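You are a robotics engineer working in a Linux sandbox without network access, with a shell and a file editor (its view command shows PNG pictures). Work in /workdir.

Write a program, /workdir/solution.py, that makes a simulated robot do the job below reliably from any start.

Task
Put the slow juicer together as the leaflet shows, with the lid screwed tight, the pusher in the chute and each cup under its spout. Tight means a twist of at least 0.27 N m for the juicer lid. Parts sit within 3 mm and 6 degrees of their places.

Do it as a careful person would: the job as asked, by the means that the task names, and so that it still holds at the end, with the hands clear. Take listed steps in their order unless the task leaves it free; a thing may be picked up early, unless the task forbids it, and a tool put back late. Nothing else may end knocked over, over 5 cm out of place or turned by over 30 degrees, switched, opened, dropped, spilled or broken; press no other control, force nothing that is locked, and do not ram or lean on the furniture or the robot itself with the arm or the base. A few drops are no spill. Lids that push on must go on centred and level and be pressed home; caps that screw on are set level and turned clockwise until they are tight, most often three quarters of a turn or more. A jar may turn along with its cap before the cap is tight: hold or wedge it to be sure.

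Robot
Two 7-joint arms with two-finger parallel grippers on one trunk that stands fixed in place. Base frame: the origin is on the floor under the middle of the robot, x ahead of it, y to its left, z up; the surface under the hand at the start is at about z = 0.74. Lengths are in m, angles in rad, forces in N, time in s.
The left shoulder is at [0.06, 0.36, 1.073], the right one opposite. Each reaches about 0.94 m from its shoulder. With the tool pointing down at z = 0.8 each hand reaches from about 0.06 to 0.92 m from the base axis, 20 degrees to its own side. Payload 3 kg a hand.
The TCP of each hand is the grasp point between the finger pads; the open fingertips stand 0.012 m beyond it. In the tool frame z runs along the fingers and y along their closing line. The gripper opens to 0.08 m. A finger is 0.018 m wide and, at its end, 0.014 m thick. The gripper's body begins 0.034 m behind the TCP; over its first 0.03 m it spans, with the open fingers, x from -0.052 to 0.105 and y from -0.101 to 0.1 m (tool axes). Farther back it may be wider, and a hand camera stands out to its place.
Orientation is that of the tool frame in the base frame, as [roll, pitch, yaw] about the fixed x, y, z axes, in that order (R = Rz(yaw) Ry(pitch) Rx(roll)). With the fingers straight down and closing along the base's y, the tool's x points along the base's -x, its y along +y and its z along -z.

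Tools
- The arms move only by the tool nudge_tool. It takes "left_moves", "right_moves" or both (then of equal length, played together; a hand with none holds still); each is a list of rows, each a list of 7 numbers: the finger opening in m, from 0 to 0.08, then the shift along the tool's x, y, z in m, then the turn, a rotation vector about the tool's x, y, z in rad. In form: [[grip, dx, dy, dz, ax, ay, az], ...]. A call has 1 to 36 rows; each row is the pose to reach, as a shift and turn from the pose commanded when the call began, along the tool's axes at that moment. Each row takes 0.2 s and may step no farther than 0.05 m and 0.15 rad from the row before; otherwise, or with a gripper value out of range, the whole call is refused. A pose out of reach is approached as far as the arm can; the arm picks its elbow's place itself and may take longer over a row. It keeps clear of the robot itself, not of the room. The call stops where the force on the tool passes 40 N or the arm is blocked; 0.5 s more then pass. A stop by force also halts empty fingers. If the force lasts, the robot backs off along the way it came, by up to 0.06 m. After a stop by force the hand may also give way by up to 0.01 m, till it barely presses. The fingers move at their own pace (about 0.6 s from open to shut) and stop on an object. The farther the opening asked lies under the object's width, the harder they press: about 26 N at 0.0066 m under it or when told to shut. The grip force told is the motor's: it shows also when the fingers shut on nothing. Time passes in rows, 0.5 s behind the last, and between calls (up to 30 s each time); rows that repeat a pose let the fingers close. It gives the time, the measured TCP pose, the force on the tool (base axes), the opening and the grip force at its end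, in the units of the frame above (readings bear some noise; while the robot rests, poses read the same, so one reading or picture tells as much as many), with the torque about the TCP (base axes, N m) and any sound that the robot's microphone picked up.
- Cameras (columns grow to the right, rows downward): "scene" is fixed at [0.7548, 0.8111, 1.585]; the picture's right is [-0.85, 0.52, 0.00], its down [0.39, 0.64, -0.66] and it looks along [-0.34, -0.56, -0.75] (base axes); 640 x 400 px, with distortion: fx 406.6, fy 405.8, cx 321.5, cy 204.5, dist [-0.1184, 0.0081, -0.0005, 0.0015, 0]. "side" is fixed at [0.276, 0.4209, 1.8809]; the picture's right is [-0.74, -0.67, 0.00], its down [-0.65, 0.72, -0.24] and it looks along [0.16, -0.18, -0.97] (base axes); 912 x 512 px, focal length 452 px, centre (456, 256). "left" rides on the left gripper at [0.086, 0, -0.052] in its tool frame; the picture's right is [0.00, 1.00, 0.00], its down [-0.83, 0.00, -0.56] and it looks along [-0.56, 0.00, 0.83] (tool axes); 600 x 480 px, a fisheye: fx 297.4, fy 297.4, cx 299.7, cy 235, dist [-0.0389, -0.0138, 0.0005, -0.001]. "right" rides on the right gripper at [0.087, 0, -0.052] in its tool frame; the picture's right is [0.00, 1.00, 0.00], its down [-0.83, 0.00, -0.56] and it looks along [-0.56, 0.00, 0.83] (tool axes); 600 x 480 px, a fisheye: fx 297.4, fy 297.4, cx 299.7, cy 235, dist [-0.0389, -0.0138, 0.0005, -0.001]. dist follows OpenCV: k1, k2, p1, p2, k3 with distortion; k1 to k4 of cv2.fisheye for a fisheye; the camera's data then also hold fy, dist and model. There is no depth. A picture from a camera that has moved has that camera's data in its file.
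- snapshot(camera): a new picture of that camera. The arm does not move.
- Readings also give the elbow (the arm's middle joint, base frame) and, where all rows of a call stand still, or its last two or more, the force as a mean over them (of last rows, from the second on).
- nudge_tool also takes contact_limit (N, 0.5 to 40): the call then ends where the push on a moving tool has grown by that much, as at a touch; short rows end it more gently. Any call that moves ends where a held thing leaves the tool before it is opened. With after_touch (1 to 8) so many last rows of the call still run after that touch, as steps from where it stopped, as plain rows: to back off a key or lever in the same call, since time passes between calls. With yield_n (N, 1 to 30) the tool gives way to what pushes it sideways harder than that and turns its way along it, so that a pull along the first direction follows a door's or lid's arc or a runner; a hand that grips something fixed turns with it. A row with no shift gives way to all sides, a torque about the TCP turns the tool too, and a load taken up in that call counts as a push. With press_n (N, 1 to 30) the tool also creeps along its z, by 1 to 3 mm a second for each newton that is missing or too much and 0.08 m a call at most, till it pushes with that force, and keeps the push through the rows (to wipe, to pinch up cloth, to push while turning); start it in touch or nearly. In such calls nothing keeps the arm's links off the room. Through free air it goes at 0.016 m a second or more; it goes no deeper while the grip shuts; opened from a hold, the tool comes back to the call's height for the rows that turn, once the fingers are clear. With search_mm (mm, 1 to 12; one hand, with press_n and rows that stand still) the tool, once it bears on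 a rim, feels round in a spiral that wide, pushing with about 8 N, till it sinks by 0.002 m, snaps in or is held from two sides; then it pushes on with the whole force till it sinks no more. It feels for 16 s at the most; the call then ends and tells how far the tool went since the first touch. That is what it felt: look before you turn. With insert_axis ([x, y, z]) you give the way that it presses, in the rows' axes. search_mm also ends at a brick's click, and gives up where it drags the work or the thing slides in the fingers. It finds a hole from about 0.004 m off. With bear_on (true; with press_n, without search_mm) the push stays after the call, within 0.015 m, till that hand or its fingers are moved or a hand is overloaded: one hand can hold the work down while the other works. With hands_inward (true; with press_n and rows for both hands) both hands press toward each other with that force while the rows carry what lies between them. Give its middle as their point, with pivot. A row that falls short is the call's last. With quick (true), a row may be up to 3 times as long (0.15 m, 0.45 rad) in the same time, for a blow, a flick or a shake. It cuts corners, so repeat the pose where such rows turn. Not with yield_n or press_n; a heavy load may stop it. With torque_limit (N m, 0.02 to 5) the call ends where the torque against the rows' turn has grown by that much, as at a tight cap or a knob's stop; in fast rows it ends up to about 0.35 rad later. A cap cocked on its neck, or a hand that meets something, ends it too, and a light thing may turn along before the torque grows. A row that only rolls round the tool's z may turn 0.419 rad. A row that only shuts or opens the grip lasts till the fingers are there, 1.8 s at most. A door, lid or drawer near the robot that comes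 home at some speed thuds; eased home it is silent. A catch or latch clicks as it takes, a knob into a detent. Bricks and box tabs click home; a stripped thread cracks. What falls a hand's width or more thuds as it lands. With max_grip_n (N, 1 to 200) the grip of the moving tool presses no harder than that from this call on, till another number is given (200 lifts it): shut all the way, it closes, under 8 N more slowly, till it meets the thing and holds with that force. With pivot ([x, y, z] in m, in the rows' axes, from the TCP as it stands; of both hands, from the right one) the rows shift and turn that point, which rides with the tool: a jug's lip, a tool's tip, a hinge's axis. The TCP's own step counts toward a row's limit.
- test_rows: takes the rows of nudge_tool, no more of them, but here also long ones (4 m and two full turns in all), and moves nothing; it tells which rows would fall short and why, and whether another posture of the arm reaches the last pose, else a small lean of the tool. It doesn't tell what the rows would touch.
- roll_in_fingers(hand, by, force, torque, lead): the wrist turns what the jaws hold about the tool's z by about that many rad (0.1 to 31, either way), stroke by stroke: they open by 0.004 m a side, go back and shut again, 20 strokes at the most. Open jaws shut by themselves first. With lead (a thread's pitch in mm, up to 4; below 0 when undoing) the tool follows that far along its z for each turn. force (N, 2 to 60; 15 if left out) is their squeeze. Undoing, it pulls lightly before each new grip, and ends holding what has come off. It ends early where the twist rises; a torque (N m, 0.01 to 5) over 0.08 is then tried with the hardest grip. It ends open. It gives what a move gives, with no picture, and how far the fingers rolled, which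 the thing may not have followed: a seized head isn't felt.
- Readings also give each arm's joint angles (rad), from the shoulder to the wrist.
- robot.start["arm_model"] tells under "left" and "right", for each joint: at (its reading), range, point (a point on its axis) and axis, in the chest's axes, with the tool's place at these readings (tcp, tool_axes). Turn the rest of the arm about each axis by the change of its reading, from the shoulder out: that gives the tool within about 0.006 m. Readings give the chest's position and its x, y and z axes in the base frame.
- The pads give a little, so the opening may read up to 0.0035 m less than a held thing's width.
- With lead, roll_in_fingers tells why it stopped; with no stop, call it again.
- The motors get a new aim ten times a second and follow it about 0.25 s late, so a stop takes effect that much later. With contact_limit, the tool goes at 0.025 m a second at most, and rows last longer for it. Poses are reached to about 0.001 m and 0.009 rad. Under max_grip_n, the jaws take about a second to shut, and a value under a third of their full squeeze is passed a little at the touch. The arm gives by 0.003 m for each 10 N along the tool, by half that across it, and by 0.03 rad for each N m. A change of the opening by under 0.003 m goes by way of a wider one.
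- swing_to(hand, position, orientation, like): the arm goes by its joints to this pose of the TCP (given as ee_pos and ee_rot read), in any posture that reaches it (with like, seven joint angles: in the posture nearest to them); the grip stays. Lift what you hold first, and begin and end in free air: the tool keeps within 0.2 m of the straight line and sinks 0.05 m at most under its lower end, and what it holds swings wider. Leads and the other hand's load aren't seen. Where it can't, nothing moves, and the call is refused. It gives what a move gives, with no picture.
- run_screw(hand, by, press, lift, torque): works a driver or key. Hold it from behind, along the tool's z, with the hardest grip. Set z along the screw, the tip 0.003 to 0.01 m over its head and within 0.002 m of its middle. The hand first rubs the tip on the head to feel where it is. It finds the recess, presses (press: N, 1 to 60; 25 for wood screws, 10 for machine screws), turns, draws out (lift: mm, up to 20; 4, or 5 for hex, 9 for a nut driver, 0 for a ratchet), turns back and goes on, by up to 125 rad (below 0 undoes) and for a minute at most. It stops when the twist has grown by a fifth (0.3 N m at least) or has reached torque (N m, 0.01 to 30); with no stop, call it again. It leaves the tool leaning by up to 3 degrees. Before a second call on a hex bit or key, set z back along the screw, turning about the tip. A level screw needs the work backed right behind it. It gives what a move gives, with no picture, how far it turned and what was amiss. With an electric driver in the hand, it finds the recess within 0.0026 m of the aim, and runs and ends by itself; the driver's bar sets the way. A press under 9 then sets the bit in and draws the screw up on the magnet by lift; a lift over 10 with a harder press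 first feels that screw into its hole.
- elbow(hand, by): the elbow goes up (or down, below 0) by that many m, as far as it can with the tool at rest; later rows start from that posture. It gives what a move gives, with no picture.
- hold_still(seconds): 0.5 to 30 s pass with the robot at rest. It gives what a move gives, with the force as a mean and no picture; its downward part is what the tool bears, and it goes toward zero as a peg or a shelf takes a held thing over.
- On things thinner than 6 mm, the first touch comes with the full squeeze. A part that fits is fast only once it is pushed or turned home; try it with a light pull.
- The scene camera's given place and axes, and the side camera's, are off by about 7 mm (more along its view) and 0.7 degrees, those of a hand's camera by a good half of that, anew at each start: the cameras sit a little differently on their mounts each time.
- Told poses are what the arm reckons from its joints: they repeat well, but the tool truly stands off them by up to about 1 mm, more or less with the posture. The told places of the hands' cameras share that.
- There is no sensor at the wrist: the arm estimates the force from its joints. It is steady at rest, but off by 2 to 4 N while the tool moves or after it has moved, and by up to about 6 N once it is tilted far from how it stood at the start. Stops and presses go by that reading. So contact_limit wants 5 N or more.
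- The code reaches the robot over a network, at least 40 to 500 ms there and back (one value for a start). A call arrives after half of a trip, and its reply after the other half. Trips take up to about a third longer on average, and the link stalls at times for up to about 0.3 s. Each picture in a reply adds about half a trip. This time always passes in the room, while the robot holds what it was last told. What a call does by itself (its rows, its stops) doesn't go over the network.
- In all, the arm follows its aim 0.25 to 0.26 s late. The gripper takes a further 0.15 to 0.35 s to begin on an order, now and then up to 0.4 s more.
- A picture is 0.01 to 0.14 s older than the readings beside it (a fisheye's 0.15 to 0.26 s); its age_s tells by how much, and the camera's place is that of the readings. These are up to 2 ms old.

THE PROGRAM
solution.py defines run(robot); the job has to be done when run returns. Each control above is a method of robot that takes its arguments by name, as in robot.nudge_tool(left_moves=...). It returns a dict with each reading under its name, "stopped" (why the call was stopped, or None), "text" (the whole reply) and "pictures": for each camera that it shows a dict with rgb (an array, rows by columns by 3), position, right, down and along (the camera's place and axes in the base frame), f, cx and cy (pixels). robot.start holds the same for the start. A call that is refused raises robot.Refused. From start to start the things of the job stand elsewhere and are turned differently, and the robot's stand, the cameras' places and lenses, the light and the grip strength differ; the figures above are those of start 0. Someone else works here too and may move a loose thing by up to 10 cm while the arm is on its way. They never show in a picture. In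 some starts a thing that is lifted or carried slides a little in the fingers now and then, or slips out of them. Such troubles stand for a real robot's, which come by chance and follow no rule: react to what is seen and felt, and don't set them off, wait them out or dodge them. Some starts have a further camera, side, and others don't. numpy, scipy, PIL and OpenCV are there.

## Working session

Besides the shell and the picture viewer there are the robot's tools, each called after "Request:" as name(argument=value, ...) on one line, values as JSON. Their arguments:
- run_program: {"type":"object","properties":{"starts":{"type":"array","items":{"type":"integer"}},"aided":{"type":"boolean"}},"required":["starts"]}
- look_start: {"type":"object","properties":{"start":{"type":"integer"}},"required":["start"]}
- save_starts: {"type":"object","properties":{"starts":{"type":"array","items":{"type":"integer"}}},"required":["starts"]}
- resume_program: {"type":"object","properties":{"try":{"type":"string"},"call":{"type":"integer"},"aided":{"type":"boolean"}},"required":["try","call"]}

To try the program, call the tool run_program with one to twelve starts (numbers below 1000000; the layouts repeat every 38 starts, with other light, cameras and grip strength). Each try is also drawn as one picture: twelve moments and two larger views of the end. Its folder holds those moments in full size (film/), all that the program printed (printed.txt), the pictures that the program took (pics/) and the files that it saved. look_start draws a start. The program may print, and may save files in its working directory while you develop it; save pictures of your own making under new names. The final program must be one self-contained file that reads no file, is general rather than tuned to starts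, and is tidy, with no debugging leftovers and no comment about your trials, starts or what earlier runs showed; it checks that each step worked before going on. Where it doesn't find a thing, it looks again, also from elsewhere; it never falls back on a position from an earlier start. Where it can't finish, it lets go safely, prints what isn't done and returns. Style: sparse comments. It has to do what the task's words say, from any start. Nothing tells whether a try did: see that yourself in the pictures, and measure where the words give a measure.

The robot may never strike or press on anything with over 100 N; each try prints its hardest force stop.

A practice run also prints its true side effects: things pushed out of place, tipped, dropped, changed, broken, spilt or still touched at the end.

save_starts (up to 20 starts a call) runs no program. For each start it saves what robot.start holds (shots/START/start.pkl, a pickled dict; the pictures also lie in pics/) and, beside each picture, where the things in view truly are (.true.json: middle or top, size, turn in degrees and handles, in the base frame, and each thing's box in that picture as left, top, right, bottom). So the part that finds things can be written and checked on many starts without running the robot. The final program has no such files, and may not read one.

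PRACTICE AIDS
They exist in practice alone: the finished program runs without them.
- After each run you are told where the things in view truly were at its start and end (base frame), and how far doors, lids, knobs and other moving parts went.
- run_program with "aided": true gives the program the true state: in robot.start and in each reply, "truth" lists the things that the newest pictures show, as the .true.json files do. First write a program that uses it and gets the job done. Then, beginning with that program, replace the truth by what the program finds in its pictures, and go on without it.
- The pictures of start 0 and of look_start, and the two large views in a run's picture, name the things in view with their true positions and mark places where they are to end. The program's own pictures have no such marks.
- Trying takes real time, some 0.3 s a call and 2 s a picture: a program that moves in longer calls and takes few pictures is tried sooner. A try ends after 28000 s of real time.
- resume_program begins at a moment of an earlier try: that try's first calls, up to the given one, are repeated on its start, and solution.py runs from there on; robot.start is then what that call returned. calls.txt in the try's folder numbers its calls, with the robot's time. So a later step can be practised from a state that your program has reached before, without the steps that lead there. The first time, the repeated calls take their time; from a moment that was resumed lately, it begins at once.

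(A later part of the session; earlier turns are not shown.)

```bash
cd /workdir; echo 69; sed -n '/KNOCK/,$p' runs/045_start69/log.txt | cut -c1-220 | head -40; for s in 179 25; do echo; echo $s; sed -n '/KNOCK/,$p' runs/045_start$s/log.txt | grep -v -E 'refresh|SKEW|target' | cut -c1-200 | head -60; done
```

```text
69
176   335  KNOCK juice cup
183   346  refresh juice cup True p[465.2 192.4   8. ] t0.0 y-90 | err[ 0.  0. -0.] true t0 y-41.0
183   346  seen juice cup p[465.2 192.4   8. ] t0.0 y-90 | err[ 0.  0. -0.] true t0 y-41.0 merit [0.7, 0.64]
183   346  plan ('5.0', 'left', 'p[465. 192.  81.] lean31 y90', 'RELAY p[295.8 120.4   0. ] t0.0 y48', 'p[296. 120.  73.] lean31 y-132')
189   363  took juice cup p[466.5 192.3   8. ] t0.0 y-90 pre 0.50 w 54.3 q [ 0.43  0.23 -0.1   2.55  1.3   0.56  0.7 ]
194   377  gauge p[296.  121.1  25.9] t0.0 y48 | err[ 1.  1. -0.] true t0 y96.0 slid [ 1.  -0.4 -0. ] [-0.  2. -4.] s0 0.74 max 0.75 k0 w 54.3
194   377  put_down
196   381    .  {'contact_limit': 6} z72.7 F [-0.2, -0.1, 1.5] T [-0.06, -0.04, 0.15] w 0.0543 stopped in row 9 (left hand): CONTACT
198   385  KNOCK pulp cup
204   395  refresh pulp cup True p[465.2   7.3   8. ] t0.0 y-90 | err[ 0.  0. -0.] true t0 y-105.0
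204   395  seen pulp cup p[465.2   7.3   8. ] t0.0 y-90 | err[ 0.  0. -0.] true t0 y-105.0 merit [0.22, 0.73]
204   395  plan ('4.7', 'left', 'p[465.   7.  81.] lean31 y-90', 'RELAY p[315.8   0.4   0. ] t0.0 y-80', 'p[316.   0.  73.] lean31 y-80')
210   416  took pulp cup p[465.3   7.5   8. ] t0.0 y-90 pre 0.51 w 55.1 q [ 0.73  0.57  0.1   1.93 -0.46  1.11 -0.44]
214   424  gauge p[315.4   0.3  11.9] t4.1 y-81 | err[0. 1. 1.] true t4 y-101.0 slid [-11.   -0.2   8.9] [ 2. 74. 17.] s0 0.30 max 0.77 k4 w 54.0
214   424  plan ('5.4', 'left', 'p[465.  13.  94.] lean27 y-89', 'seat', 'p[466.  13.  94.] lean27 y-89')
217   432  gauge p[465.7 -28.   26. ] t0.3 y-90 | err[1. 1. 1.] true t0 y-110.0 slid [-10.9  -0.2   8.9] [ 3. 75. 20.] s0 0.78 max 0.78 k0 w 54.0
217   432  target [465.7   7.7] base [465.7 100.7]
217   432  SKEW [-2.  -0.7  0. ]
219   434  gauge p[464.1   6.1  14.4] t0.2 y-90 | err[0. 1. 0.] true t0 y-110.0 slid [-11.1  -0.2   8.9] [ 2. 76. 18.] s0 0.33 max 0.33 k0 w 54.0
219   434  target [465.6   7.1] base [465.6 100.1]
219   434  SKEW [-2.  -0.7  0. ]
221   436  gauge p[464.    6.4  15.5] t0.3 y-90 | err[1. 1. 0.] true t0 y-110.0 slid [-10.7  -0.2   8.9] [ 2. 66. 15.] s0 0.33 max 0.33 k0 w 54.0
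221   436  target [465.9   7.6] base [465.9 100.6]
221   436  SKEW [-2.  -0.7  0. ]
222   439  .  {'contact_limit': 8} z94.3 F [0.5, -0.6, 1.9] T [-0.13, -0.03, 0.19] w 0.054 stopped in row 5 (left hand): CONTACT
223   439  gaugeN p[463.8   6.5   8.7] t0.3 y-90 | err[1. 1. 1.] true t0 y-110.0 slid [-10.7  -0.2   8.9] [ 2. 66. 15.] s0 0.21 max 0.22 k0 w 54.0
223   439  pressed True proud 0.4
226   443  mark [ 2.4  0.8 -0. ] p[463.3   6.6   8.3] t0.0 y0 | err[0. 1. 0.] true t0 y-110.0 base p[465.6 100.4   0.3] t0.0 y0 | err[1. 0. 1.] true t0 y-90.0
229   452  .  {'contact_limit': 8} z94.5 F [1.0, -0.7, 2.3] T [0.07, 0.16, 0.3] w 0.054 stopped in row 8 (left hand): CONTACT
232   455  mark [ 0.6  0.4 -0. ] p[465.2   7.2   8.3] t0.0 y0 | err[0. 1. 0.] true t0 y-110.0 base p[465.7 100.5   0.3] t0.0 y0 | err[1. 0. 1.] true t0 y-90.0
232   455  sits True p[465.9 100.1 104.7] t0.1 y-90 | err[ 1.  0. -0.] true t0 y-90.0 off seat [ 0.2 -0.4 -0.9] s0 0.54 max 0.54 k0
232   455  sits True p[465.9 100.1 104.7] t0.1 y-90 | err[ 1.  0. -0.] true t0 y-90.0 off seat [ 0.2 -0.4 -0.9] s0 0.54 max 0.54 k0
232   455  ===== juice cup
238   466    refresh juice cup True p[294.8 119.   -0.4] t0.0 y42 | err[ 1. -0. -0.] true t0 y96.0
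238   466    seen juice cup p[294.8 119.   -0.4] t0.0 y42 | err[ 1. -0. -0.] true t0 y96.0 merit [0.7, 0.7]
238   466    gloom 0.01
238   466    plan ('5.0', 'left', 'p[295. 119.  73.] lean31 y-138', 'seat', 'p[466. 194.  81.] lean31 y90')
247   487    took juice cup p[295.3 119.4  -0.3] t0.0 y42 pre 0.55 w 54.3 q [ 0.85  0.11  0.07  2.77 -1.09  0.63 -0.47]
249   495    .  {} z129.5 F [-0.2, -0.8, 1.0] T [-0.01, 0.03, 0.28] w 0.0 stopped in row 23 (left hand): the held thing left the tool
249   495    TROUBLE in carry the juice cup slipped out of the fingers sup 0.55

179
218   381  KNOCK juice cup
224   389  seen juice cup p[465.5 142.9   8.2] t0.0 y-89 | err[-0.  2.  0.] true t0 y-65.0 merit [0.71, 0.6]
224   389  plan ('5.8', 'left', 'p[466. 143.  81.] lean31 y91', 'RELAY p[295.3  31.4   0. ] t0.0 y85', 'p[295.  31.  73.] lean31 y-95')
230   406  took juice cup p[465.8 142.1   8.2] t0.0 y-89 pre 0.54 w 54.3 q [0.32 0.26 0.13 2.5  1.32 0.46 0.8 ]
236   421  gauge p[295.8  31.4  24.6] t0.2 y84 | err[1. 2. 1.] true t0 y109.0 slid [-0.2  0.2  0.5] [-0.  2. -3.] s0 0.70 max 0.70 k0 w 54.3
236   421  put_down
238   425    .  {'contact_limit': 6} z73.8 F [-2.6, -0.6, 1.2] T [0.21, -0.12, -0.25] w 0.0543 stopped in row 10 (left hand): CONTACT
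240   428  KNOCK pulp cup
259   459  seen pulp cup p[465.9 -42.7   8.2] t0.0 y-90 | err[-0.  0.  0.] true t0 y138.0 merit [0.57, 0.66]
259   459  plan ('4.5', 'left', 'p[466. -43.  81.] lean31 y-90', 'RELAY p[295.3 -88.6   0. ] t0.0 y-66', 'p[295. -89.  73.] lean31 y-66')
273   493  took pulp cup p[466.4 -42.    8.2] t0.0 y-90 pre 0.53 w 54.6 q [ 0.93  0.66 -0.06  1.76 -0.33  1.17 -0.5 ]
277   501  gauge p[295.8 -87.1  26.1] t0.5 y-66 | err[-0.  2.  1.] true t0 y162.0 slid [ 0.3  0.3 -0.4] [0. 5. 4.] s0 0.74 max 0.74 k0 w 54.6
277   501  put_down
279   505    .  {'contact_limit': 6} z73.2 F [-1.3, -1.9, 2.5] T [0.11, -0.04, -0.29] w 0.0546 stopped in row 9 (left hand): CONTACT
281   508  ===== juice cup
289   519    seen juice cup p[294.4  31.5  -0.1] t0.0 y88 | err[ 0.  2. -0.] true t0 y109.0 merit [0.74, 0.7]
289   519    gloom 0.00
289   519    plan ('5.6', 'right', 'p[294.  32.  73.] lean31 y34', 'seat', 'p[465. 144.  81.] lean31 y90')
303   548    took juice cup p[294.3  30.6  -0.1] t0.0 y88 pre 0.54 w 54.5 q [0.92 0.44 0.04 2.16 0.2  1.06 0.23]
307   557    gauge p[465.2 180.7  26.8] t0.4 y144 | err[-0.  1.  1.] true t0 y165.0 slid [ 0.1  0.6 -1. ] [ 0. -1.  3.] s0 0.63 max 0.64 k0 w 54.5
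309   559    gauge p[467.2 141.3  15.6] t0.5 y144 | err[0. 0. 1.] true t1 y165.0 slid [ 0.3  0.6 -1.2] [-1.  4. -8.] s0 0.39 max 0.39 k0 w 54.5
310   561    .  {'contact_limit': 8} z80.8 F [1.5, -2.4, 2.6] T [0.45, 0.04, 0.08] w 0.0545 stopped in row 5 (right hand): CONTACT
311   561    gaugeN p[465.8 141.3   9. ] t0.3 y144 | err[-0. -0.  1.] true t0 y165.0 slid [ 0.3  0.6 -1.2] [-1.  4. -8.] s0 0.27 max 0.29 k0 w 54.5
311   561    pressed True proud 0.6
314   565    mark [-1.3  1.8 -0. ] p[466.8 141.2   8.4] t0.0 y-0 | err[-0.  0.  0.] true t0 y165.0 base p[465.3  50.    0.4] t0.0 y-0 | err[ 0. -0.  1.] true t0 y-90.0
317   573    .  {'contact_limit': 8} z80.7 F [0.2, -0.3, 3.4] T [0.36, 0.02, 0.05] w 0.0545 stopped in row 8 (right hand): CONTACT
320   576    mark [-1.  -0.9 -0. ] p[466.3 144.3   8.4] t0.0 y0 | err[0. 0. 0.] true t0 y165.0 base p[465.1  50.4   0.4] t0.0 y-0 | err[0. 0. 1.] true t0 y-90.0
320   576    sits True p[466.3 144.3   8.4] t0.0 y0 | err[0. 0. 0.] true t0 y165.0 off seat [1.  0.9 0. ] s0 0.57 max 0.57 k0
320   576    sits True p[466.3 144.3   8.4] t0.0 y0 | err[0. 0. 0.] true t0 y165.0 off seat [1.  0.9 0. ] s0 0.57 max 0.57 k0
320   576  ===== pulp cup
326   587    seen pulp cup p[295.7 -89.7   0.1] t0.0 y-68 | err[1. 1. 0.] true t0 y162.0 merit [0.78, 0.62]
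326   587    plan ('4.4', 'right', 'p[296. -90.  73.] lean31 y58', 'seat', 'p[465. -43.  81.] lean31 y-90')
332   602    took pulp cup p[295.6 -90.2   0.1] t0.0 y-68 pre 0.79 w 54.3 q [ 0.97  0.26 -0.09  2.48 -0.05  0.94 -0.1 ]
336   612    gauge p[464.6 -77.8  26.4] t0.7 y143 | err[1. 1. 1.] true t1 y14.0 slid [ 0.2  0.5 -0.5] [ 3.  4. 14.] s0 0.71 max 0.71 k0 w 54.3
338   614    TROUBLE in gauge the pulp cup does not show in the fingers sup 0.25
339   616    plan ('1.2', 'right', 'p[296. -91.  73.] lean31 y59', 'RELAY p[296.1  10.5   0. ] t0.0 y-142', 'p[296.  10.  72.] lean31 y-15')
341   629    put_down
343   632      .  {'contact_limit': 6} z73.7 F [0.9, -1.1, 4.4] T [0.04, -0.3, 0.1] w 0.0543 stopped in row 9 (right hand): CONTACT
362   665    seen pulp cup p[296.8  11.3   0. ] t0.0 y-148 | err[-0.  1.  0.] true t0 y89.0 merit [0.79, 0.79]
362   665    plan ('5.1', 'left', 'p[297.  11.  73.] lean31 y-94', 'seat', 'p[466. -42.  81.] lean31 y-90')
368   679    took pulp cup p[296.7  11.2   0.1] t0.0 y-148 pre 0.81 w 54.6 q [ 0.95  0.36  0.13  2.31 -0.4   0.99 -0.27]
370   684    .  {} z103.4 F [-1.6, -0.8, 0.8] T [0.1, -0.05, -0.14] w 0.0 stopped in row 10 (left hand): the held thing left the tool
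370   684    TROUBLE in carry the pulp cup slipped out of the fingers sup 0.81
394   722    seen pulp cup p[301.4 -18.7   0.1] t0.0 y2 | err[0. 0. 0.] true t0 y123.0 merit [0.77, 0.67]
394   722    plan ('4.6', 'left', 'p[301. -19.  73.] lean31 y-88', 'seat', 'p[466. -42.  81.] lean31 y-90')
409   754    took pulp cup p[301.4 -17.7   0.1] t0.0 y2 pre 0.81 w 54.9 q [ 1.1   0.42 -0.01  2.2  -0.26  1.02 -0.27]
413   763    gauge p[466.2 -77.4  13. ] t1.0 y-0 | err[0. 2. 1.] true t1 y116.0 slid [-8.8  0.2 14.3] [ 1. 18.  0.] s0 0.45 max 0.78 k4 w 53.4
413   763    plan ('4.2', 'left', 'p[301. -17.  90.] lean30 y-88', 'seat', 'p[466. -42.  98.] lean30 y-90')
416   768    gauge p[465.3 -77.8  25.8] t0.2 y-0 | err[0. 2. 1.] true t0 y116.0 slid [-9.   0.2 14.5] [ 1. 24.  0.] s0 0.77 max 0.78 k0 w 53.4
418   770    gauge p[465.1 -45.9  15.3] t1.5 y-1 | err[-0.  1.  0.] true t0 y116.0 slid [-9.   0.3 14.8] [ 4. -0. 24.] s0 0.32 max 0.33 k0 w 53.4
420   772    gauge p[466.4 -44.9  15.6] t0.4 y-2 | err[0. 1. 1.] true t1 y115.0 slid [-9.1  0.3 14.8] [ 4. -4. 28.] s0 0.32 max 0.32 k0 w 53.4
421   774    .  {'contact_limit': 8} z99.5 F [-2.9, 0.2, 2.0] T [0.06, -0.2, -0.24] w 0.0534 stopped in row 5 (left hand): CONTACT
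422   774    gaugeN p[466.2 -44.8   9.1] t0.1 y-2 | err[0. 1. 0.] true t2 y115.0 slid [-9.1  0.3 14.8] [ 4. -4. 28.] s0 0.28 max 0.30 k0 w 53.4
422   774    pressed True proud 0.5
425   778    mark [-1.4  1.4 -0. ] p[467.  -43.    8.5] t0.0 y0 | err[0. 2. 0.] true t0 y116.0 base p[465.7  51.4   0.5] t0.0 y-0 | err[1. 1. 1.] true t0 y-90.0
428   785    .  {'contact_limit': 8} z99.3 F [-3.0, -0.2, 8.3] T [0.2, 0.16, -0.17] w 0.0534 
431   789    mark [ 0.1 -0.2 -0. ] p[465.4 -41.6   8.5] t0.0 y0 | err[0. 1. 0.] true t0 y116.0 base p[465.6  51.2   0.5] t0.0 y-0 | err[1. 1. 1.] true t0 y-90.0
431   789    sits True p[465.4 -41.6   8.5] t0.0 y0 | err[0. 1. 0.] true t0 y116.0 off seat [-0.1  0.2  0. ] s0 0.40 max 0.40 k0
431   789    sits True p[465.4 -41.6   8.5] t0.0 y0 | err[0. 1. 0.] true t0 y116.0 off seat [-0.1  0.2  0. ] s0 0.40 max 0.40 k0
431   789  ===== seal

25
171   276  KNOCK juice cup
177   283  seen juice cup p[563.6  40.9   8. ] t0.0 y-90 | err[-1. -1. -0.] true t0 y63.0 merit [0.66, 0.66]
177   283  plan ('4.7', 'left', 'p[564.  41.  81.] lean31 y90', 'RELAY p[394.7 -31.1   0. ] t0.0 y47', 'p[395. -31.  73.] lean31 y-133')
184   301  took juice cup p[564.7  40.8   8. ] t0.0 y-90 pre 0.57 w 54.2 q [0.3  0.52 0.24 2.12 0.98 0.43 1.17]
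190   316  gauge p[394.9 -31.4  25.5] t0.1 y47 | err[-0. -0. -0.] true t0 y-159.0 slid [-0.1 -0.2 -0.3] [-0.  5. -1.] s0 0.76 max 0.76 k0 w 54.2
190   316  put_down
192   319    .  {'contact_limit': 6} z72.8 F [-1.3, 0.5, 0.0] T [-0.05, -0.21, -0.05] w 0.0542 stopped in row 10 (left hand): CONTACT
194   322  KNOCK pulp cup
211   350  seen pulp cup p[ 563.8 -142.2    8. ] t0.0 y-89 | err[-1. -0. -0.] true t0 y-84.0 merit [0.57, 0.59]
211   350  plan ('4.8', 'right', 'p[ 564. -142.   81.] lean31 y-89', 'RELAY p[ 394.7 -171.1    0. ] t0.0 y56', 'p[ 395. -171.   73.] lean31 y56')
217   371  took pulp cup p[ 564.  -142.1    8.1] t0.0 y-89 pre 0.39 w 54.8 q [0.3  0.44 0.04 2.22 1.06 0.57 0.95]
221   381  gauge p[ 394.8 -170.9   25. ] t0.3 y56 | err[-1. -1. -0.] true t0 y61.0 slid [ 0.3 -0.2 -0.8] [0. 3. 5.] s0 0.72 max 0.72 k0 w 54.8
221   381  put_down
223   385    .  {'contact_limit': 6} z72.7 F [0.2, -1.9, -0.9] T [0.2, 0.09, -0.09] w 0.0548 stopped in row 9 (right hand): CONTACT
225   388  ===== juice cup
233   398    seen juice cup p[394.8 -30.9   0.2] t0.0 y44 | err[-0. -1.  0.] true t0 y-159.0 merit [0.67, 0.62]
233   398    gloom 0.00
233   398    plan ('3.9', 'left', 'p[395. -31.  73.] lean21 y-46', 'seat', 'p[565.  42.  80.] lean21 y-90')
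247   426    took juice cup p[393.5 -31.2  -0. ] t0.0 y44 pre 0.66 w 55.3 q [ 0.93  0.39 -0.1   2.53 -0.2  -0.15  0.25]
253   437    gauge p[565.2  75.9  25.7] t1.1 y0 | err[-1. -0. -0.] true t0 y157.0 slid [ 0.4 -0.2  0. ] [ -0. -15.   3.] s0 0.70 max 0.70 k0 w 55.3
255   438    gauge p[565.3  42.7  15.1] t0.1 y0 | err[-1. -0.  0.] true t1 y157.0 slid [ 0.4 -0.2 -0. ] [ -1. -15.   4.] s0 0.74 max 0.75 k0 w 55.0
256   440    .  {'contact_limit': 8} z81.3 F [0.4, 2.3, -0.7] T [-0.43, 0.01, -0.1] w 0.055 stopped in row 5 (left hand): CONTACT
257   440    gaugeN p[565.3  43.7   8.8] t0.1 y0 | err[-1. -0.  1.] true t1 y157.0 slid [ 0.7 -0.2 -0.1] [ -0. -16.   5.] s0 0.69 max 0.72 k0 w 55.0
257   440    pressed True proud 0.6
260   444    mark [-1.  -2.5  0. ] p[565.2  43.9   8.2] t0.0 y-0 | err[-1. -1.  0.] true t0 y157.0 base p[564.3 -51.5   0.2] t0.0 y0 | err[-1. -2.  1.] true t0 y-90.0
263   451    .  {'contact_limit': 8} z81.0 F [-2.4, -1.4, 6.3] T [0.12, 0.12, 0.05] w 0.0553 
266   454    mark [-0.3  0.3 -0. ] p[564.2  40.9   8.2] t0.0 y0 | err[-1. -1.  0.] true t0 y157.0 base p[564.  -51.8   0.2] t0.0 y0 | err[-1. -2.  1.] true t0 y-90.0
266   454    sits True p[564.2  40.9   8.2] t0.0 y0 | err[-1. -1.  0.] true t0 y157.0 off seat [ 0.3 -0.3  0. ] s0 0.84 max 0.84 k0
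266   454    sits True p[564.2  40.9   8.2] t0.0 y0 | err[-1. -1.  0.] true t0 y157.0 off seat [ 0.3 -0.3  0. ] s0 0.84 max 0.84 k0
266   454  ===== pulp cup
281   479    seen pulp cup p[ 396.5 -171.     0. ] t0.0 y56 | err[-0. -0.  0.] true t0 y61.0 merit [0.79, 0.7]
281   479    plan ('4.5', 'right', 'p[ 396. -171.   73.] lean31 y56', 'seat', 'p[ 564. -145.   81.] lean31 y-90')
287   492    took pulp cup p[ 395.9 -171.3    0. ] t0.0 y56 pre 0.82 w 54.8 q [ 0.68  0.3  -0.1   2.41 -0.21  0.94 -0.22]
292   503    gauge p[ 564.3 -178.4   27.5] t0.6 y-90 | err[-0.  0.  2.] true t0 y-85.0 slid [ 1.1 -0.2 -0.9] [1. 9. 9.] s0 0.69 max 0.69 k0 w 54.8
294   505    TROUBLE in gauge the pulp cup does not show in the fingers sup 0.17
297   508    mark [-0.2  1.9 -0. ] p[ 564.4 -144.9    8.2] t0.0 y0 | err[-2.  0.  0.] true t0 y-86.0 base p[564.3 -50.    0.2] t0.0 y-0 | err[-1.  0.  1.] true t0 y-90.0
300   516    .  {'contact_limit': 8} z86.3 F [-0.5, 0.6, 0.2] T [-0.25, 0.08, 0.0] w 0.0545 stopped in row 8 (right hand): CONTACT
303   519    mark [-0.7  0.1 -0. ] p[ 565.3 -143.     8.2] t0.0 y0 | err[-1.  0.  0.] true t0 y-86.0 base p[564.6 -49.9   0.2] t0.0 y-0 | err[-0.  0.  1.] true t0 y-90.0
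303   519    sits True p[ 565.3 -143.     8.2] t0.0 y0 | err[-1.  0.  0.] true t0 y-86.0 off seat [ 0.7 -0.1  0. ] s0 0.36 max 0.36 k0
303   519    sits True p[ 565.3 -143.     8.2] t0.0 y0 | err[-1.  0.  0.] true t0 y-86.0 off seat [ 0.7 -0.1  0. ] s0 0.36 max 0.36 k0
309   528    seen pulp cup p[ 565.4 -143.8    8.2] t0.0 y-90 | err[-1. -1.  0.] true t0 y-86.0 merit [0.61, 0.64]
309   528  ===== seal
316   542    seen seal p[ 507.8 -644.3    0. ] t0.0 y7 | err[-0. -0.  0.] true t0 y44.0 merit [0.69, 0.73]
316   542    plan ('6.4', 'right', 'p[ 508. -644.   14.] lean0 y-83', 'seat', 'p[565. -50. 124.] lean0 y72')
322   554    took seal p[ 508.1 -644.3   -0. ] t0.0 y7 pre 0.76 w 30.5 q [-0.51  0.56 -0.04  2.24  0.08  0.33  0.82]
327   566    gauge p[564.4 -49.8 168.6] t0.4 y162 | err[-1.  0. -0.] true t1 y-163.0 slid [-0.4 -0.  -1.1] [ 5. -4.  0.] s0 0.74 max 0.74 k0 w 30.5
329   568    gauge p[565.1 -49.6 142. ] t0.3 y162 | err[ 0.  0. -0.] true t1 y-163.0 slid [-0.3  0.  -1.1] [ 9. -3.  0.] s0 0.70 max 0.70 k0 w 30.5
330   570    .  {'contact_limit': 8} z127.9 F [0.7, -1.8, 0.3] T [0.16, 0.11, 0.11] w 0.0305 
331   570    gaugeN p[564.2 -50.9 115.1] t0.3 y162 | err[-1. -1.  0.] true t0 y-163.0 slid [ 0.4 -0.  -1.5] [11. -4.  1.] s0 0.60 max 0.60 k0 w 30.5
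331   570    pressed True proud 5.0
334   574    sits True p[563.9 -50.3 108.6] t0.4 y162 | err[-0. -0. -0.] true t0 y-164.0 off seat [-0.8 -0.1 -1.1] s0 0.64 max 0.64 k0
334   574  END real 823 cpu 105
```

View /workdir/runs/045_start69/film.png

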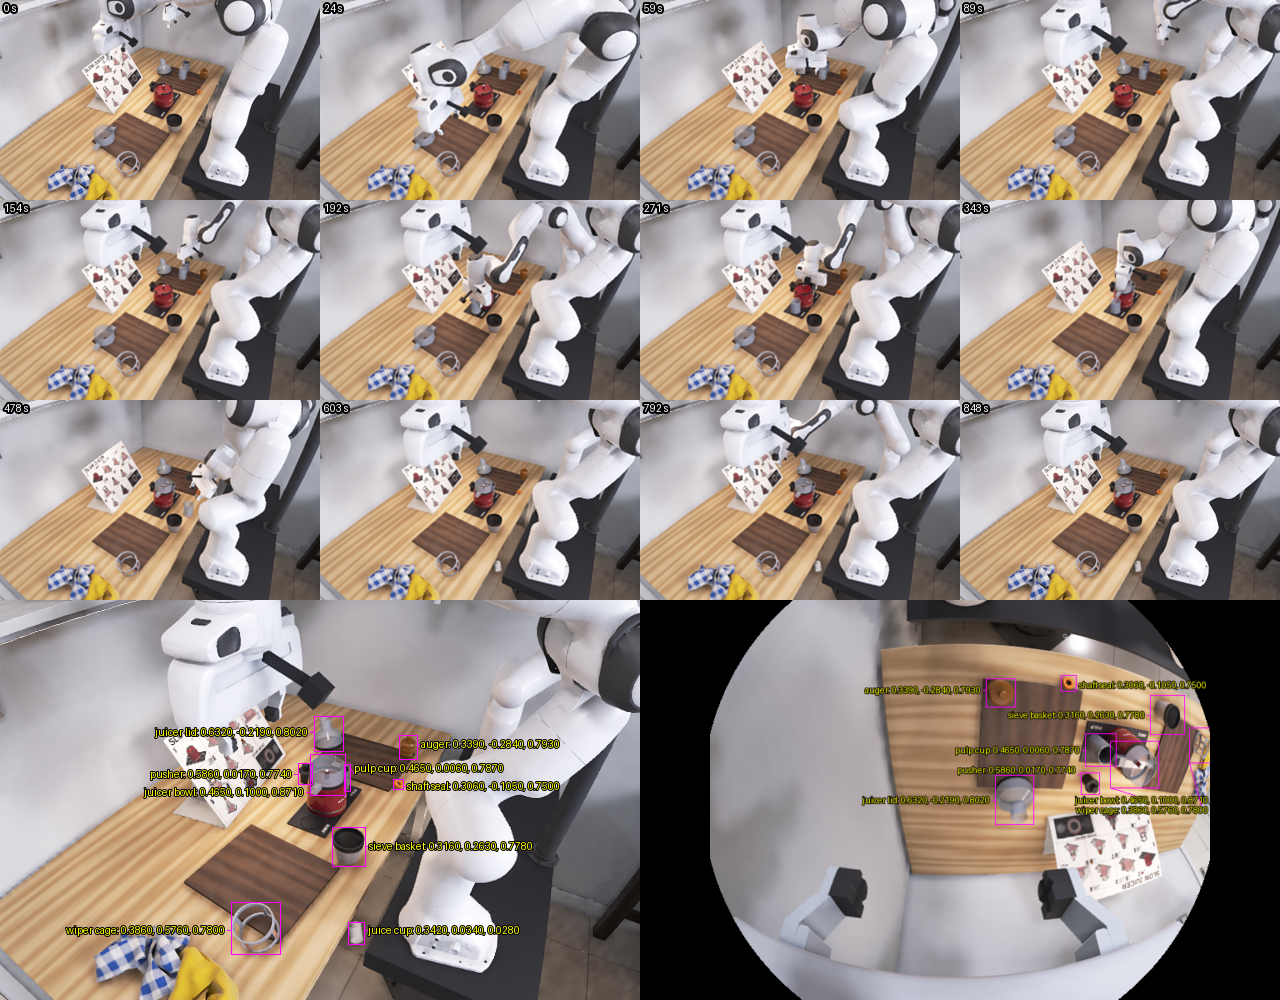

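```bash
cd /workdir; python3 dev/build.py final; cp solution.py final_v4.py; md5sum solution.py; diff final_v3.py solution.py; awk 'length>125' solution.py; python3 -m pyflakes solution.py 2>/dev/null; grep -n -E 'truth|pickle|open\(' solution.py
```

```text
1691 lines
6a8097647c37405e1042a2e98739be9c  solution.py
1400a1401,1405
>         self.grasp(arm, part, tool, width)
>         arm.held, part.fell, part.misses, self.tried = inverse(grip), False, 0, []
>         return plan
> 
>     def grasp(self, arm, part, tool, width):
1407,1408c1412
<         arm.load, arm.held, part.fell, part.misses, self.tried = part, inverse(grip), False, 0, []
<         return plan
---
>         arm.load = part
1568,1571c1572,1575
<     def release(self, arm):
<         """Lets go, backs off and checks by a picture that the part stayed on its seat."""
<         part = arm.load
<         self.let_go(arm, arm.width + 0.007)
---
>     def release(self, arm, corrections=3):
>         """Lets go, backs off and checks by a picture that the part stayed on its seat. A cup off its mark is shifted."""
>         part, tool, width = arm.load, arm.pose, arm.width
>         self.let_go(arm, width + 0.007)
1577,1578c1581,1606
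<         plain = not part.is_cup or view.share_shown(part.shape, seat) > 0.8
<         return plain and score > 0.28 and self.in_place(part, part.pose)
---
>         if score < 0.28 or part.is_cup and view.share_shown(part.shape, seat) < 0.8:
>             return False
>         if part.is_cup and tilt_of(part.pose) < 0.06 and abs(part.pose[2, 3] - seat[2, 3]) < 0.003:
>             shift = self.way_to_mark(part, view)
>             if corrections and 0.0016 < np.linalg.norm(shift) < 0.006:
>                 self.grasp(arm, part, tool, width)
>                 self.hop(arm, tool, shift)
>                 return self.release(arm, corrections - 1)
>         return self.in_place(part, part.pose)
> 
>     def way_to_mark(self, cup, view):
>         """Measures a standing cup against the base, which it hid while it was held."""
>         base, spreads, level = self.base, (3, 2, 1.5, 1, 1, 1), (0.003, 0.003, 1e-5, 1e-4, 1e-4, 0.002)
>         base.pose = fit(base.shape, base.pose, [view], spreads, level)
>         seat = self.seat_of(cup)
>         starts = (frame([*cup.pose[:2, 3], seat[2, 3]] + step) for step in 0.003 * CROSS)
>         poses = [fit(cup.shape, start, [view], spreads, level) for start in starts]
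>         cup.pose = max(poses, key=lambda pose: support(cup.shape, pose, [view]))
>         return (seat - cup.pose)[:3, 3]
> 
>     def hop(self, arm, tool, shift):
>         """Shifts a cup that was let go at this tool pose. The new grip has drawn it along the closing line only."""
>         drawn = tool[:3, 1] * (tool[:3, 1] @ (arm.pose - tool)[:3, 3])
>         arm.held, goal = inverse(arm.pose) @ shifted(arm.load.pose, drawn), shifted(arm.pose, shift - drawn)
>         way = [arm.pose, raised(arm.pose, 0.007), raised(goal, 0.007), raised(goal, -0.003)]
>         arm.play(paced(way, 0.003), contact_limit=8)
```

Request:
run_program(starts=[153,154,155,156,157,158,159,160,161,162,163,164])

```text
start 153: the program ran to its end; ended at 648 s after 382 calls; force stops 0; side effects: none; picture: runs/046_start153/film.png
truly, at the start (base frame, m): juice cup middle [0.452, -0.042, 0.779], turned -19.0 degrees; pulp cup middle [0.481, -0.248, 0.79], turned -100.0 degrees; juicer bowl middle [0.679, 0.296, 0.777], turned -47.0 degrees; shaft seal middle [0.49, -0.149, 0.745], turned 120.0 degrees; wiper cage middle [0.429, 0.359, 0.779], turned -100.0 degrees; sieve basket middle [0.393, 0.099, 0.778], turned -125.0 degrees; auger middle [0.464, -0.578, 0.768], turned 179.0 degrees; pusher middle [0.688, -0.526, 0.774], turned -4.0 degrees; juicer lid middle [0.607, -0.326, 0.804], turned 81.0 degrees; juicer basket board middle [0.568, 0.245, 0.745], turned -94.0 degrees; slow juicer base middle [0.615, -0.05, 0.808], turned -90.0 degrees; juicer lid board middle [0.593, -0.364, 0.745], turned -96.0 degrees; thumb nut middle [0.905, -0.387, 1.419], turned -90.0 degrees; slow juicer leaflet middle [0.945, -0.043, 0.873], turned -97.0 degrees
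truly, at the end (base frame, m): juice cup middle [0.615, 0.042, 0.787], turned -85.0 degrees; pulp cup middle [0.615, -0.143, 0.787], turned -117.0 degrees; juicer bowl middle [0.615, -0.051, 0.871], turned -91.0 degrees; shaft seal middle [0.615, -0.051, 0.854], turned -179.0 degrees; wiper cage middle [0.615, -0.051, 0.88], turned -91.0 degrees; sieve basket middle [0.616, -0.052, 0.887], turned -133.0 degrees; auger middle [0.615, -0.05, 0.901], turned -96.0 degrees; pusher middle [0.615, -0.051, 0.985], turned 32.0 degrees; juicer lid middle [0.615, -0.051, 0.94], turned -26.0 degrees

start 154: the program ran to its end; ended at 614 s after 378 calls; force stops 0; side effects: none; picture: runs/046_start154/film.png
truly, at the start (base frame, m): juice cup middle [0.431, -0.127, 0.779], turned 161.0 degrees; pulp cup middle [0.431, -0.44, 0.79], turned -108.0 degrees; juicer bowl middle [0.657, 0.268, 0.777], turned 17.0 degrees; shaft seal middle [0.77, -0.415, 0.745], turned -43.0 degrees; wiper cage middle [0.428, 0.271, 0.782], turned 55.0 degrees; sieve basket middle [0.46, 0.099, 0.789], turned -40.0 degrees; auger middle [0.701, -0.623, 0.768], turned -170.0 degrees; pusher middle [0.57, -0.458, 0.785], turned -147.0 degrees; juicer lid middle [0.658, -0.329, 0.804], turned -69.0 degrees; juicer basket board middle [0.552, 0.189, 0.745], turned -91.0 degrees; slow juicer base middle [0.615, -0.1, 0.808], turned -90.0 degrees; juicer lid board middle [0.557, -0.415, 0.745], turned -86.0 degrees
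truly, at the end (base frame, m): juice cup middle [0.615, -0.007, 0.787], turned -161.0 degrees; pulp cup middle [0.616, -0.193, 0.787], turned -69.0 degrees; juicer bowl middle [0.615, -0.1, 0.871], turned -91.0 degrees; shaft seal middle [0.615, -0.101, 0.854], turned 32.0 degrees; wiper cage middle [0.616, -0.1, 0.88], turned 0.0 degrees; sieve basket middle [0.616, -0.102, 0.887], turned -47.0 degrees; auger middle [0.615, -0.1, 0.901], turned -95.0 degrees; pusher middle [0.615, -0.101, 0.985], turned -109.0 degrees; juicer lid middle [0.615, -0.1, 0.94], turned 169.0 degrees

start 155: the program ran to its end; ended at 736 s after 404 calls; force stops 0; side effects: none; picture: runs/046_start155/film.png
truly, at the start (base frame, m): juice cup middle [0.456, -0.011, 0.779], turned -94.0 degrees; pulp cup middle [0.396, -0.362, 0.784], turned 50.0 degrees; juicer bowl middle [0.506, 0.291, 0.777], turned -111.0 degrees; shaft seal middle [0.625, -0.298, 0.756], turned 166.0 degrees; wiper cage middle [0.55, 0.492, 0.779], turned -178.0 degrees; sieve basket middle [0.744, 0.196, 0.783], turned -91.0 degrees; auger middle [0.598, -0.483, 0.768], turned -171.0 degrees; pusher middle [0.774, -0.237, 0.774], turned 13.0 degrees; juicer lid middle [0.641, -0.206, 0.804], turned -87.0 degrees; juicer basket board middle [0.585, 0.345, 0.745], turned -88.0 degrees; juicer lid board middle [0.569, -0.265, 0.745], turned -87.0 degrees; slow juicer base middle [0.615, 0.05, 0.808], turned -90.0 degrees
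truly, at the end (base frame, m): juice cup middle [0.615, 0.142, 0.787], turned -168.0 degrees; pulp cup middle [0.615, -0.044, 0.787], turned -43.0 degrees; juicer bowl middle [0.615, 0.05, 0.871], turned -91.0 degrees; shaft seal middle [0.615, 0.05, 0.854], turned 167.0 degrees; wiper cage middle [0.616, 0.05, 0.88], turned 179.0 degrees; sieve basket middle [0.615, 0.05, 0.887], turned -143.0 degrees; auger middle [0.615, 0.05, 0.901], turned -86.0 degrees; pusher middle [0.616, 0.05, 0.985], turned 55.0 degrees; juicer lid middle [0.615, 0.05, 0.94], turned 164.0 degrees
bowl: the bowl has moved

start 156: the program ran to its end; ended at 658 s after 376 calls; force stops 0; side effects: none; picture: runs/046_start156/film.png
truly, at the start (base frame, m): juice cup middle [0.456, -0.352, 0.79], turned -4.0 degrees; pulp cup middle [0.424, -0.532, 0.779], turned -103.0 degrees; juicer bowl middle [0.472, 0.311, 0.777], turned 112.0 degrees; shaft seal middle [0.58, -0.354, 0.756], turned 124.0 degrees; wiper cage middle [0.31, 0.411, 0.778], turned 123.0 degrees; sieve basket middle [0.305, 0.015, 0.778], turned 149.0 degrees; auger middle [0.316, -0.525, 0.782], turned 71.0 degrees; pusher middle [0.371, -0.333, 0.785], turned 153.0 degrees; juicer lid middle [0.557, -0.251, 0.804], turned 95.0 degrees; slow juicer base middle [0.465, -0.05, 0.808], turned -90.0 degrees; slow juicer leaflet middle [0.755, -0.088, 0.873], turned -94.0 degrees; juicer lid board middle [0.438, -0.34, 0.745], turned -91.0 degrees; juicer basket board middle [0.417, 0.247, 0.745], turned -98.0 degrees; thumb nut middle [0.755, -0.387, 1.419], turned -90.0 degrees; bearing block middle [0.745, 0.227, 1.419], turned -90.0 degrees; bearing block middle [0.787, 0.227, 1.419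], turned -90.0 degrees
truly, at the end (base frame, m): juice cup middle [0.465, 0.043, 0.787], turned 48.0 degrees; pulp cup middle [0.465, -0.143, 0.787], turned -44.0 degrees; juicer bowl middle [0.465, -0.051, 0.871], turned -91.0 degrees; shaft seal middle [0.464, -0.051, 0.854], turned 164.0 degrees; wiper cage middle [0.465, -0.052, 0.88], turned -1.0 degrees; sieve basket middle [0.464, -0.052, 0.887], turned 94.0 degrees; auger middle [0.465, -0.05, 0.901], turned 151.0 degrees; pusher middle [0.466, -0.05, 0.985], turned 171.0 degrees; juicer lid middle [0.465, -0.051, 0.94], turned -28.0 degrees

start 157: the program ran to its end; ended at 592 s after 367 calls; force stops 0; side effects: none; picture: runs/046_start157/film.png
truly, at the start (base frame, m): juice cup middle [0.355, -0.213, 0.79], turned -174.0 degrees; pulp cup middle [0.316, -0.059, 0.779], turned -41.0 degrees; juicer bowl middle [0.528, 0.453, 0.777], turned -99.0 degrees; shaft seal middle [0.422, -0.275, 0.756], turned 62.0 degrees; wiper cage middle [0.385, 0.454, 0.782], turned 83.0 degrees; sieve basket middle [0.442, 0.254, 0.789], turned 169.0 degrees; auger middle [0.473, -0.431, 0.782], turned -71.0 degrees; pusher middle [0.473, -0.141, 0.785], turned 126.0 degrees; juicer lid middle [0.64, -0.371, 0.799], turned 87.0 degrees; juicer lid board middle [0.49, -0.242, 0.745], turned -90.0 degrees; slow juicer base middle [0.515, 0.05, 0.808], turned -90.0 degrees; bearing block middle [0.795, 0.327, 1.419], turned -90.0 degrees; slow juicer leaflet middle [0.81, 0.08, 0.873], turned -78.0 degrees; bearing block middle [0.837, 0.327, 1.419], turned -90.0 degrees; crank middle [0.851, 0.256, 1.458], turned -90.0 degrees; juicer basket board middle [0.471, 0.357, 0.745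], turned -96.0 degrees
truly, at the end (base frame, m): juice cup middle [0.516, 0.142, 0.787], turned -161.0 degrees; pulp cup middle [0.516, -0.042, 0.787], turned -44.0 degrees; juicer bowl middle [0.515, 0.05, 0.871], turned -91.0 degrees; shaft seal middle [0.514, 0.05, 0.854], turned 13.0 degrees; wiper cage middle [0.516, 0.049, 0.88], turned -1.0 degrees; sieve basket middle [0.515, 0.049, 0.887], turned 149.0 degrees; auger middle [0.515, 0.05, 0.901], turned -27.0 degrees; pusher middle [0.515, 0.05, 0.985], turned 153.0 degrees; juicer lid middle [0.515, 0.05, 0.94], turned -7.0 degrees

start 158: the program ran to its end; ended at 752 s after 444 calls; force stops 0; side effects: none; picture: runs/046_start158/film.png
truly, at the start (base frame, m): juice cup middle [0.492, -0.394, 0.779], turned -10.0 degrees; pulp cup middle [0.504, -0.025, 0.779], turned -63.0 degrees; juicer bowl middle [0.801, 0.42, 0.777], turned -111.0 degrees; shaft seal middle [0.847, -0.309, 0.745], turned 151.0 degrees; wiper cage middle [0.553, 0.488, 0.78], turned 41.0 degrees; sieve basket middle [0.476, 0.185, 0.778], turned 26.0 degrees; auger middle [0.714, -0.415, 0.782], turned -6.0 degrees; pusher middle [0.625, -0.423, 0.762], turned -166.0 degrees; juicer lid middle [0.645, -0.168, 0.804], turned -151.0 degrees; juicer lid board middle [0.636, -0.234, 0.745], turned -90.0 degrees; juicer basket board middle [0.663, 0.355, 0.745], turned -96.0 degrees; slow juicer base middle [0.665, 0.05, 0.808], turned -90.0 degrees
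truly, at the end (base frame, m): juice cup middle [0.665, 0.142, 0.787], turned -45.0 degrees; pulp cup middle [0.664, -0.041, 0.787], turned 37.0 degrees; juicer bowl middle [0.665, 0.049, 0.871], turned -91.0 degrees; shaft seal middle [0.665, 0.049, 0.854], turned -135.0 degrees; wiper cage middle [0.665, 0.05, 0.88], turned -2.0 degrees; sieve basket middle [0.666, 0.049, 0.887], turned 28.0 degrees; auger middle [0.665, 0.05, 0.901], turned 30.0 degrees; pusher middle [0.666, 0.049, 0.985], turned -76.0 degrees; juicer lid middle [0.665, 0.049, 0.94], turned 81.0 degrees
pulp cup: the pulp cup has moved
pusher: the pusher has moved

start 159: the program ran to its end; ended at 713 s after 373 calls; force stops 0; side effects: none; picture: runs/046_start159/film.png
truly, at the start (base frame, m): juice cup middle [0.315, -0.173, 0.779], turned -179.0 degrees; pulp cup middle [0.285, -0.29, 0.779], turned -165.0 degrees; juicer bowl middle [0.476, 0.124, 0.777], turned -174.0 degrees; shaft seal middle [0.609, -0.456, 0.756], turned -23.0 degrees; wiper cage middle [0.39, 0.312, 0.782], turned 30.0 degrees; sieve basket middle [0.265, 0.046, 0.778], turned 138.0 degrees; auger middle [0.593, -0.175, 0.782], turned -1.0 degrees; pusher middle [0.449, -0.581, 0.774], turned 178.0 degrees; juicer lid middle [0.498, -0.338, 0.804], turned -116.0 degrees; bearing block middle [0.745, 0.177, 1.419], turned -90.0 degrees; bearing block middle [0.787, 0.177, 1.419], turned -90.0 degrees; mash pan middle [0.805, 0.273, 1.433], turned -90.0 degrees; hopper board middle [0.875, 0.195, 1.447], turned -90.0 degrees; crank middle [0.801, 0.106, 1.458], turned -90.0 degrees; juicer lid board middle [0.465, -0.392, 0.745], turned -89.0 degrees; slow juicer base middle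 [0.465, -0.1, 0.808], turned -90.0 degrees
truly, at the end (base frame, m): juice cup middle [0.465, -0.008, 0.787], turned -164.0 degrees; pulp cup middle [0.465, -0.193, 0.787], turned 117.0 degrees; juicer bowl middle [0.465, -0.101, 0.871], turned -91.0 degrees; shaft seal middle [0.465, -0.101, 0.854], turned 48.0 degrees; wiper cage middle [0.465, -0.101, 0.88], turned -1.0 degrees; sieve basket middle [0.465, -0.102, 0.887], turned 117.0 degrees; auger middle [0.465, -0.1, 0.901], turned -35.0 degrees; pusher middle [0.466, -0.1, 0.985], turned -119.0 degrees; juicer lid middle [0.465, -0.101, 0.94], turned 124.0 degrees

start 160: the program ran to its end; ended at 953 s after 462 calls; force stops 0; side effects: none; picture: runs/046_start160/film.png
truly, at the start (base frame, m): juice cup middle [0.469, -0.365, 0.79], turned -9.0 degrees; pulp cup middle [0.426, -0.141, 0.779], turned 45.0 degrees; juicer bowl middle [0.643, 0.338, 0.777], turned -19.0 degrees; shaft seal middle [0.637, -0.524, 0.751], turned -122.0 degrees; wiper cage middle [0.561, 0.165, 0.782], turned 92.0 degrees; sieve basket middle [0.377, -0.035, 0.778], turned 79.0 degrees; auger middle [0.682, -0.093, 0.782], turned 10.0 degrees; pusher middle [0.624, -0.453, 0.785], turned 117.0 degrees; juicer lid middle [0.665, -0.301, 0.804], turned -98.0 degrees; juicer basket board middle [0.547, 0.25, 0.745], turned -79.0 degrees; slow juicer base middle [0.565, -0.05, 0.808], turned -90.0 degrees; juicer lid board middle [0.55, -0.37, 0.745], turned -97.0 degrees; bearing block middle [0.845, 0.227, 1.419], turned -90.0 degrees
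truly, at the end (base frame, m): juice cup middle [0.565, 0.043, 0.787], turned 46.0 degrees; pulp cup middle [0.566, -0.142, 0.787], turned 60.0 degrees; juicer bowl middle [0.565, -0.051, 0.871], turned -91.0 degrees; shaft seal middle [0.565, -0.051, 0.854], turned 50.0 degrees; wiper cage middle [0.565, -0.051, 0.88], turned 89.0 degrees; sieve basket middle [0.565, -0.052, 0.887], turned 89.0 degrees; auger middle [0.565, -0.05, 0.901], turned -90.0 degrees; pusher middle [0.566, -0.051, 0.985], turned 164.0 degrees; juicer lid middle [0.565, -0.051, 0.94], turned 158.0 degrees
pusher: the pusher slipped out of the fingers
pusher: the pusher slipped out of the fingers
pusher: the pusher slipped out of the fingers

start 161: the program ran to its end; ended at 733 s after 377 calls; force stops 0; side effects: none; picture: runs/046_start161/film.png
truly, at the start (base frame, m): juice cup middle [0.433, -0.333, 0.79], turned -157.0 degrees; pulp cup middle [0.343, -0.093, 0.779], turned 178.0 degrees; juicer bowl middle [0.612, 0.247, 0.777], turned 81.0 degrees; shaft seal middle [0.527, -0.405, 0.756], turned 89.0 degrees; wiper cage middle [0.336, 0.408, 0.782], turned 179.0 degrees; sieve basket middle [0.336, 0.088, 0.778], turned 173.0 degrees; auger middle [0.731, -0.291, 0.768], turned 78.0 degrees; pusher middle [0.591, -0.413, 0.785], turned 112.0 degrees; juicer lid middle [0.543, -0.235, 0.804], turned -77.0 degrees; juicer lid board middle [0.516, -0.299, 0.745], turned -84.0 degrees; slow juicer base middle [0.515, 0.0, 0.808], turned -90.0 degrees; juicer basket board middle [0.477, 0.315, 0.745], turned -93.0 degrees; slow juicer leaflet middle [0.82, -0.013, 0.873], turned -82.0 degrees; bearing block middle [0.795, 0.277, 1.419], turned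 -90.0 degrees
truly, at the end (base frame, m): juice cup middle [0.516, 0.093, 0.787], turned -107.0 degrees; pulp cup middle [0.515, -0.093, 0.787], turned -176.0 degrees; juicer bowl middle [0.515, 0.0, 0.871], turned -91.0 degrees; shaft seal middle [0.515, -0.001, 0.854], turned 179.0 degrees; wiper cage middle [0.515, 0.0, 0.88], turned 89.0 degrees; sieve basket middle [0.515, -0.001, 0.887], turned -161.0 degrees; auger middle [0.515, 0.0, 0.901], turned -29.0 degrees; pusher middle [0.515, 0.0, 0.985], turned 123.0 degrees; juicer lid middle [0.515, 0.0, 0.94], turned -172.0 degrees

start 162: the program ran to its end; ended at 694 s after 418 calls; force stops 0; side effects: none; picture: runs/046_start162/film.png
truly, at the start (base frame, m): juice cup middle [0.624, -0.358, 0.779], turned 10.0 degrees; pulp cup middle [0.296, -0.211, 0.79], turned 111.0 degrees; juicer bowl middle [0.494, 0.399, 0.777], turned 94.0 degrees; shaft seal middle [0.28, -0.29, 0.751], turned 56.0 degrees; wiper cage middle [0.338, 0.421, 0.782], turned -166.0 degrees; sieve basket middle [0.271, -0.076, 0.778], turned -118.0 degrees; auger middle [0.485, -0.462, 0.782], turned -61.0 degrees; pusher middle [0.347, -0.459, 0.774], turned -152.0 degrees; juicer lid middle [0.423, -0.253, 0.804], turned -105.0 degrees; bearing block middle [0.745, 0.277, 1.419], turned -90.0 degrees; juicer lid board middle [0.44, -0.292, 0.745], turned -90.0 degrees; bearing block middle [0.787, 0.277, 1.419], turned -90.0 degrees; slow juicer base middle [0.465, 0.0, 0.808], turned -90.0 degrees; slow juicer leaflet middle [0.778, -0.019, 0.873], turned -87.0 degrees; crank middle [0.801, 0.206, 1.458], turned -90.0 degrees; hopper board middle [0.875, 0.295, 1.447], turned -90.0 degrees
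truly, at the end (base frame, m): juice cup middle [0.466, 0.093, 0.787], turned 54.0 degrees; pulp cup middle [0.466, -0.094, 0.787], turned 6.0 degrees; juicer bowl middle [0.465, 0.0, 0.871], turned -91.0 degrees; shaft seal middle [0.465, 0.0, 0.854], turned 89.0 degrees; wiper cage middle [0.465, 0.0, 0.88], turned 88.0 degrees; sieve basket middle [0.463, 0.001, 0.887], turned 176.0 degrees; auger middle [0.465, 0.0, 0.901], turned -30.0 degrees; pusher middle [0.465, 0.0, 0.985], turned -83.0 degrees; juicer lid middle [0.465, 0.0, 0.94], turned 153.0 degrees
sieve: the sieve has moved

start 163: the program ran to its end; ended at 854 s after 462 calls; force stops 0; side effects: none; picture: runs/046_start163/film.png
truly, at the start (base frame, m): juice cup middle [0.68, -0.13, 0.779], turned 104.0 degrees; pulp cup middle [0.453, -0.334, 0.79], turned 76.0 degrees; juicer bowl middle [0.717, 0.377, 0.777], turned 63.0 degrees; shaft seal middle [0.423, -0.027, 0.745], turned -108.0 degrees; wiper cage middle [0.549, 0.291, 0.782], turned -35.0 degrees; sieve basket middle [0.432, 0.097, 0.778], turned 32.0 degrees; auger middle [0.63, -0.468, 0.782], turned -102.0 degrees; pusher middle [0.602, -0.189, 0.785], turned 6.0 degrees; juicer lid middle [0.652, -0.319, 0.804], turned -16.0 degrees; slow juicer base middle [0.565, 0.0, 0.808], turned -90.0 degrees; juicer basket board middle [0.566, 0.329, 0.745], turned -85.0 degrees; juicer lid board middle [0.54, -0.292, 0.745], turned -90.0 degrees
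truly, at the end (base frame, m): juice cup middle [0.565, 0.093, 0.787], turned 14.0 degrees; pulp cup middle [0.565, -0.092, 0.787], turned 110.0 degrees; juicer bowl middle [0.565, 0.0, 0.871], turned -91.0 degrees; shaft seal middle [0.565, 0.0, 0.854], turned -67.0 degrees; wiper cage middle [0.565, 0.0, 0.88], turned -91.0 degrees; sieve basket middle [0.565, -0.001, 0.887], turned -131.0 degrees; auger middle [0.565, 0.0, 0.901], turned -91.0 degrees; pusher middle [0.566, 0.0, 0.985], turned -3.0 degrees; juicer lid middle [0.565, 0.0, 0.94], turned -123.0 degrees
sieve: the sieve slipped out of the fingers

start 164: the program ran to its end; ended at 696 s after 368 calls; force stops 0; side effects: none; picture: runs/046_start164/film.png
truly, at the start (base frame, m): juice cup middle [0.372, -0.403, 0.779], turned 82.0 degrees; pulp cup middle [0.428, -0.001, 0.779], turned 134.0 degrees; juicer bowl middle [0.642, 0.319, 0.777], turned 74.0 degrees; shaft seal middle [0.613, -0.516, 0.745], turned 124.0 degrees; wiper cage middle [0.464, 0.434, 0.782], turned 8.0 degrees; sieve basket middle [0.401, 0.282, 0.789], turned 98.0 degrees; auger middle [0.414, -0.163, 0.793], turned -13.0 degrees; pusher middle [0.58, -0.403, 0.774], turned 72.0 degrees; juicer lid middle [0.569, -0.203, 0.804], turned 150.0 degrees; slow juicer base middle [0.565, 0.05, 0.808], turned -90.0 degrees; juicer lid board middle [0.54, -0.242, 0.745], turned -90.0 degrees; juicer basket board middle [0.521, 0.332, 0.745], turned -87.0 degrees
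truly, at the end (base frame, m): juice cup middle [0.565, 0.143, 0.787], turned 150.0 degrees; pulp cup middle [0.565, -0.042, 0.787], turned 174.0 degrees; juicer bowl middle [0.565, 0.05, 0.871], turned -91.0 degrees; shaft seal middle [0.564, 0.05, 0.854], turned -32.0 degrees; wiper cage middle [0.565, 0.05, 0.88], turned -1.0 degrees; sieve basket middle [0.564, 0.049, 0.887], turned 69.0 degrees; auger middle [0.565, 0.05, 0.901], turned 34.0 degrees; pusher middle [0.566, 0.05, 0.985], turned 119.0 degrees; juicer lid middle [0.565, 0.05, 0.94], turned 54.0 degrees
juice cup: the juice cup has moved
```

```bash
cd /workdir; python3 - <<'E'
import cv2, glob, numpy as np
ims=[]
for d in sorted(glob.glob('runs/046_*')):
    im=cv2.imread(d+'/film.png')[600:1000,:640].copy(); cv2.putText(im,d.split('_')[-1],(5,390),0,0.8,(0,0,255),2); ims.append(cv2.resize(im,(560,350),interpolation=cv2.INTER_AREA))
cv2.imwrite('v/a.png',np.vstack([np.hstack(ims[i:i+3]) for i in range(0,12,3)]))
E
md5sum solution.py
```

```text
6a8097647c37405e1042a2e98739be9c  solution.py
```

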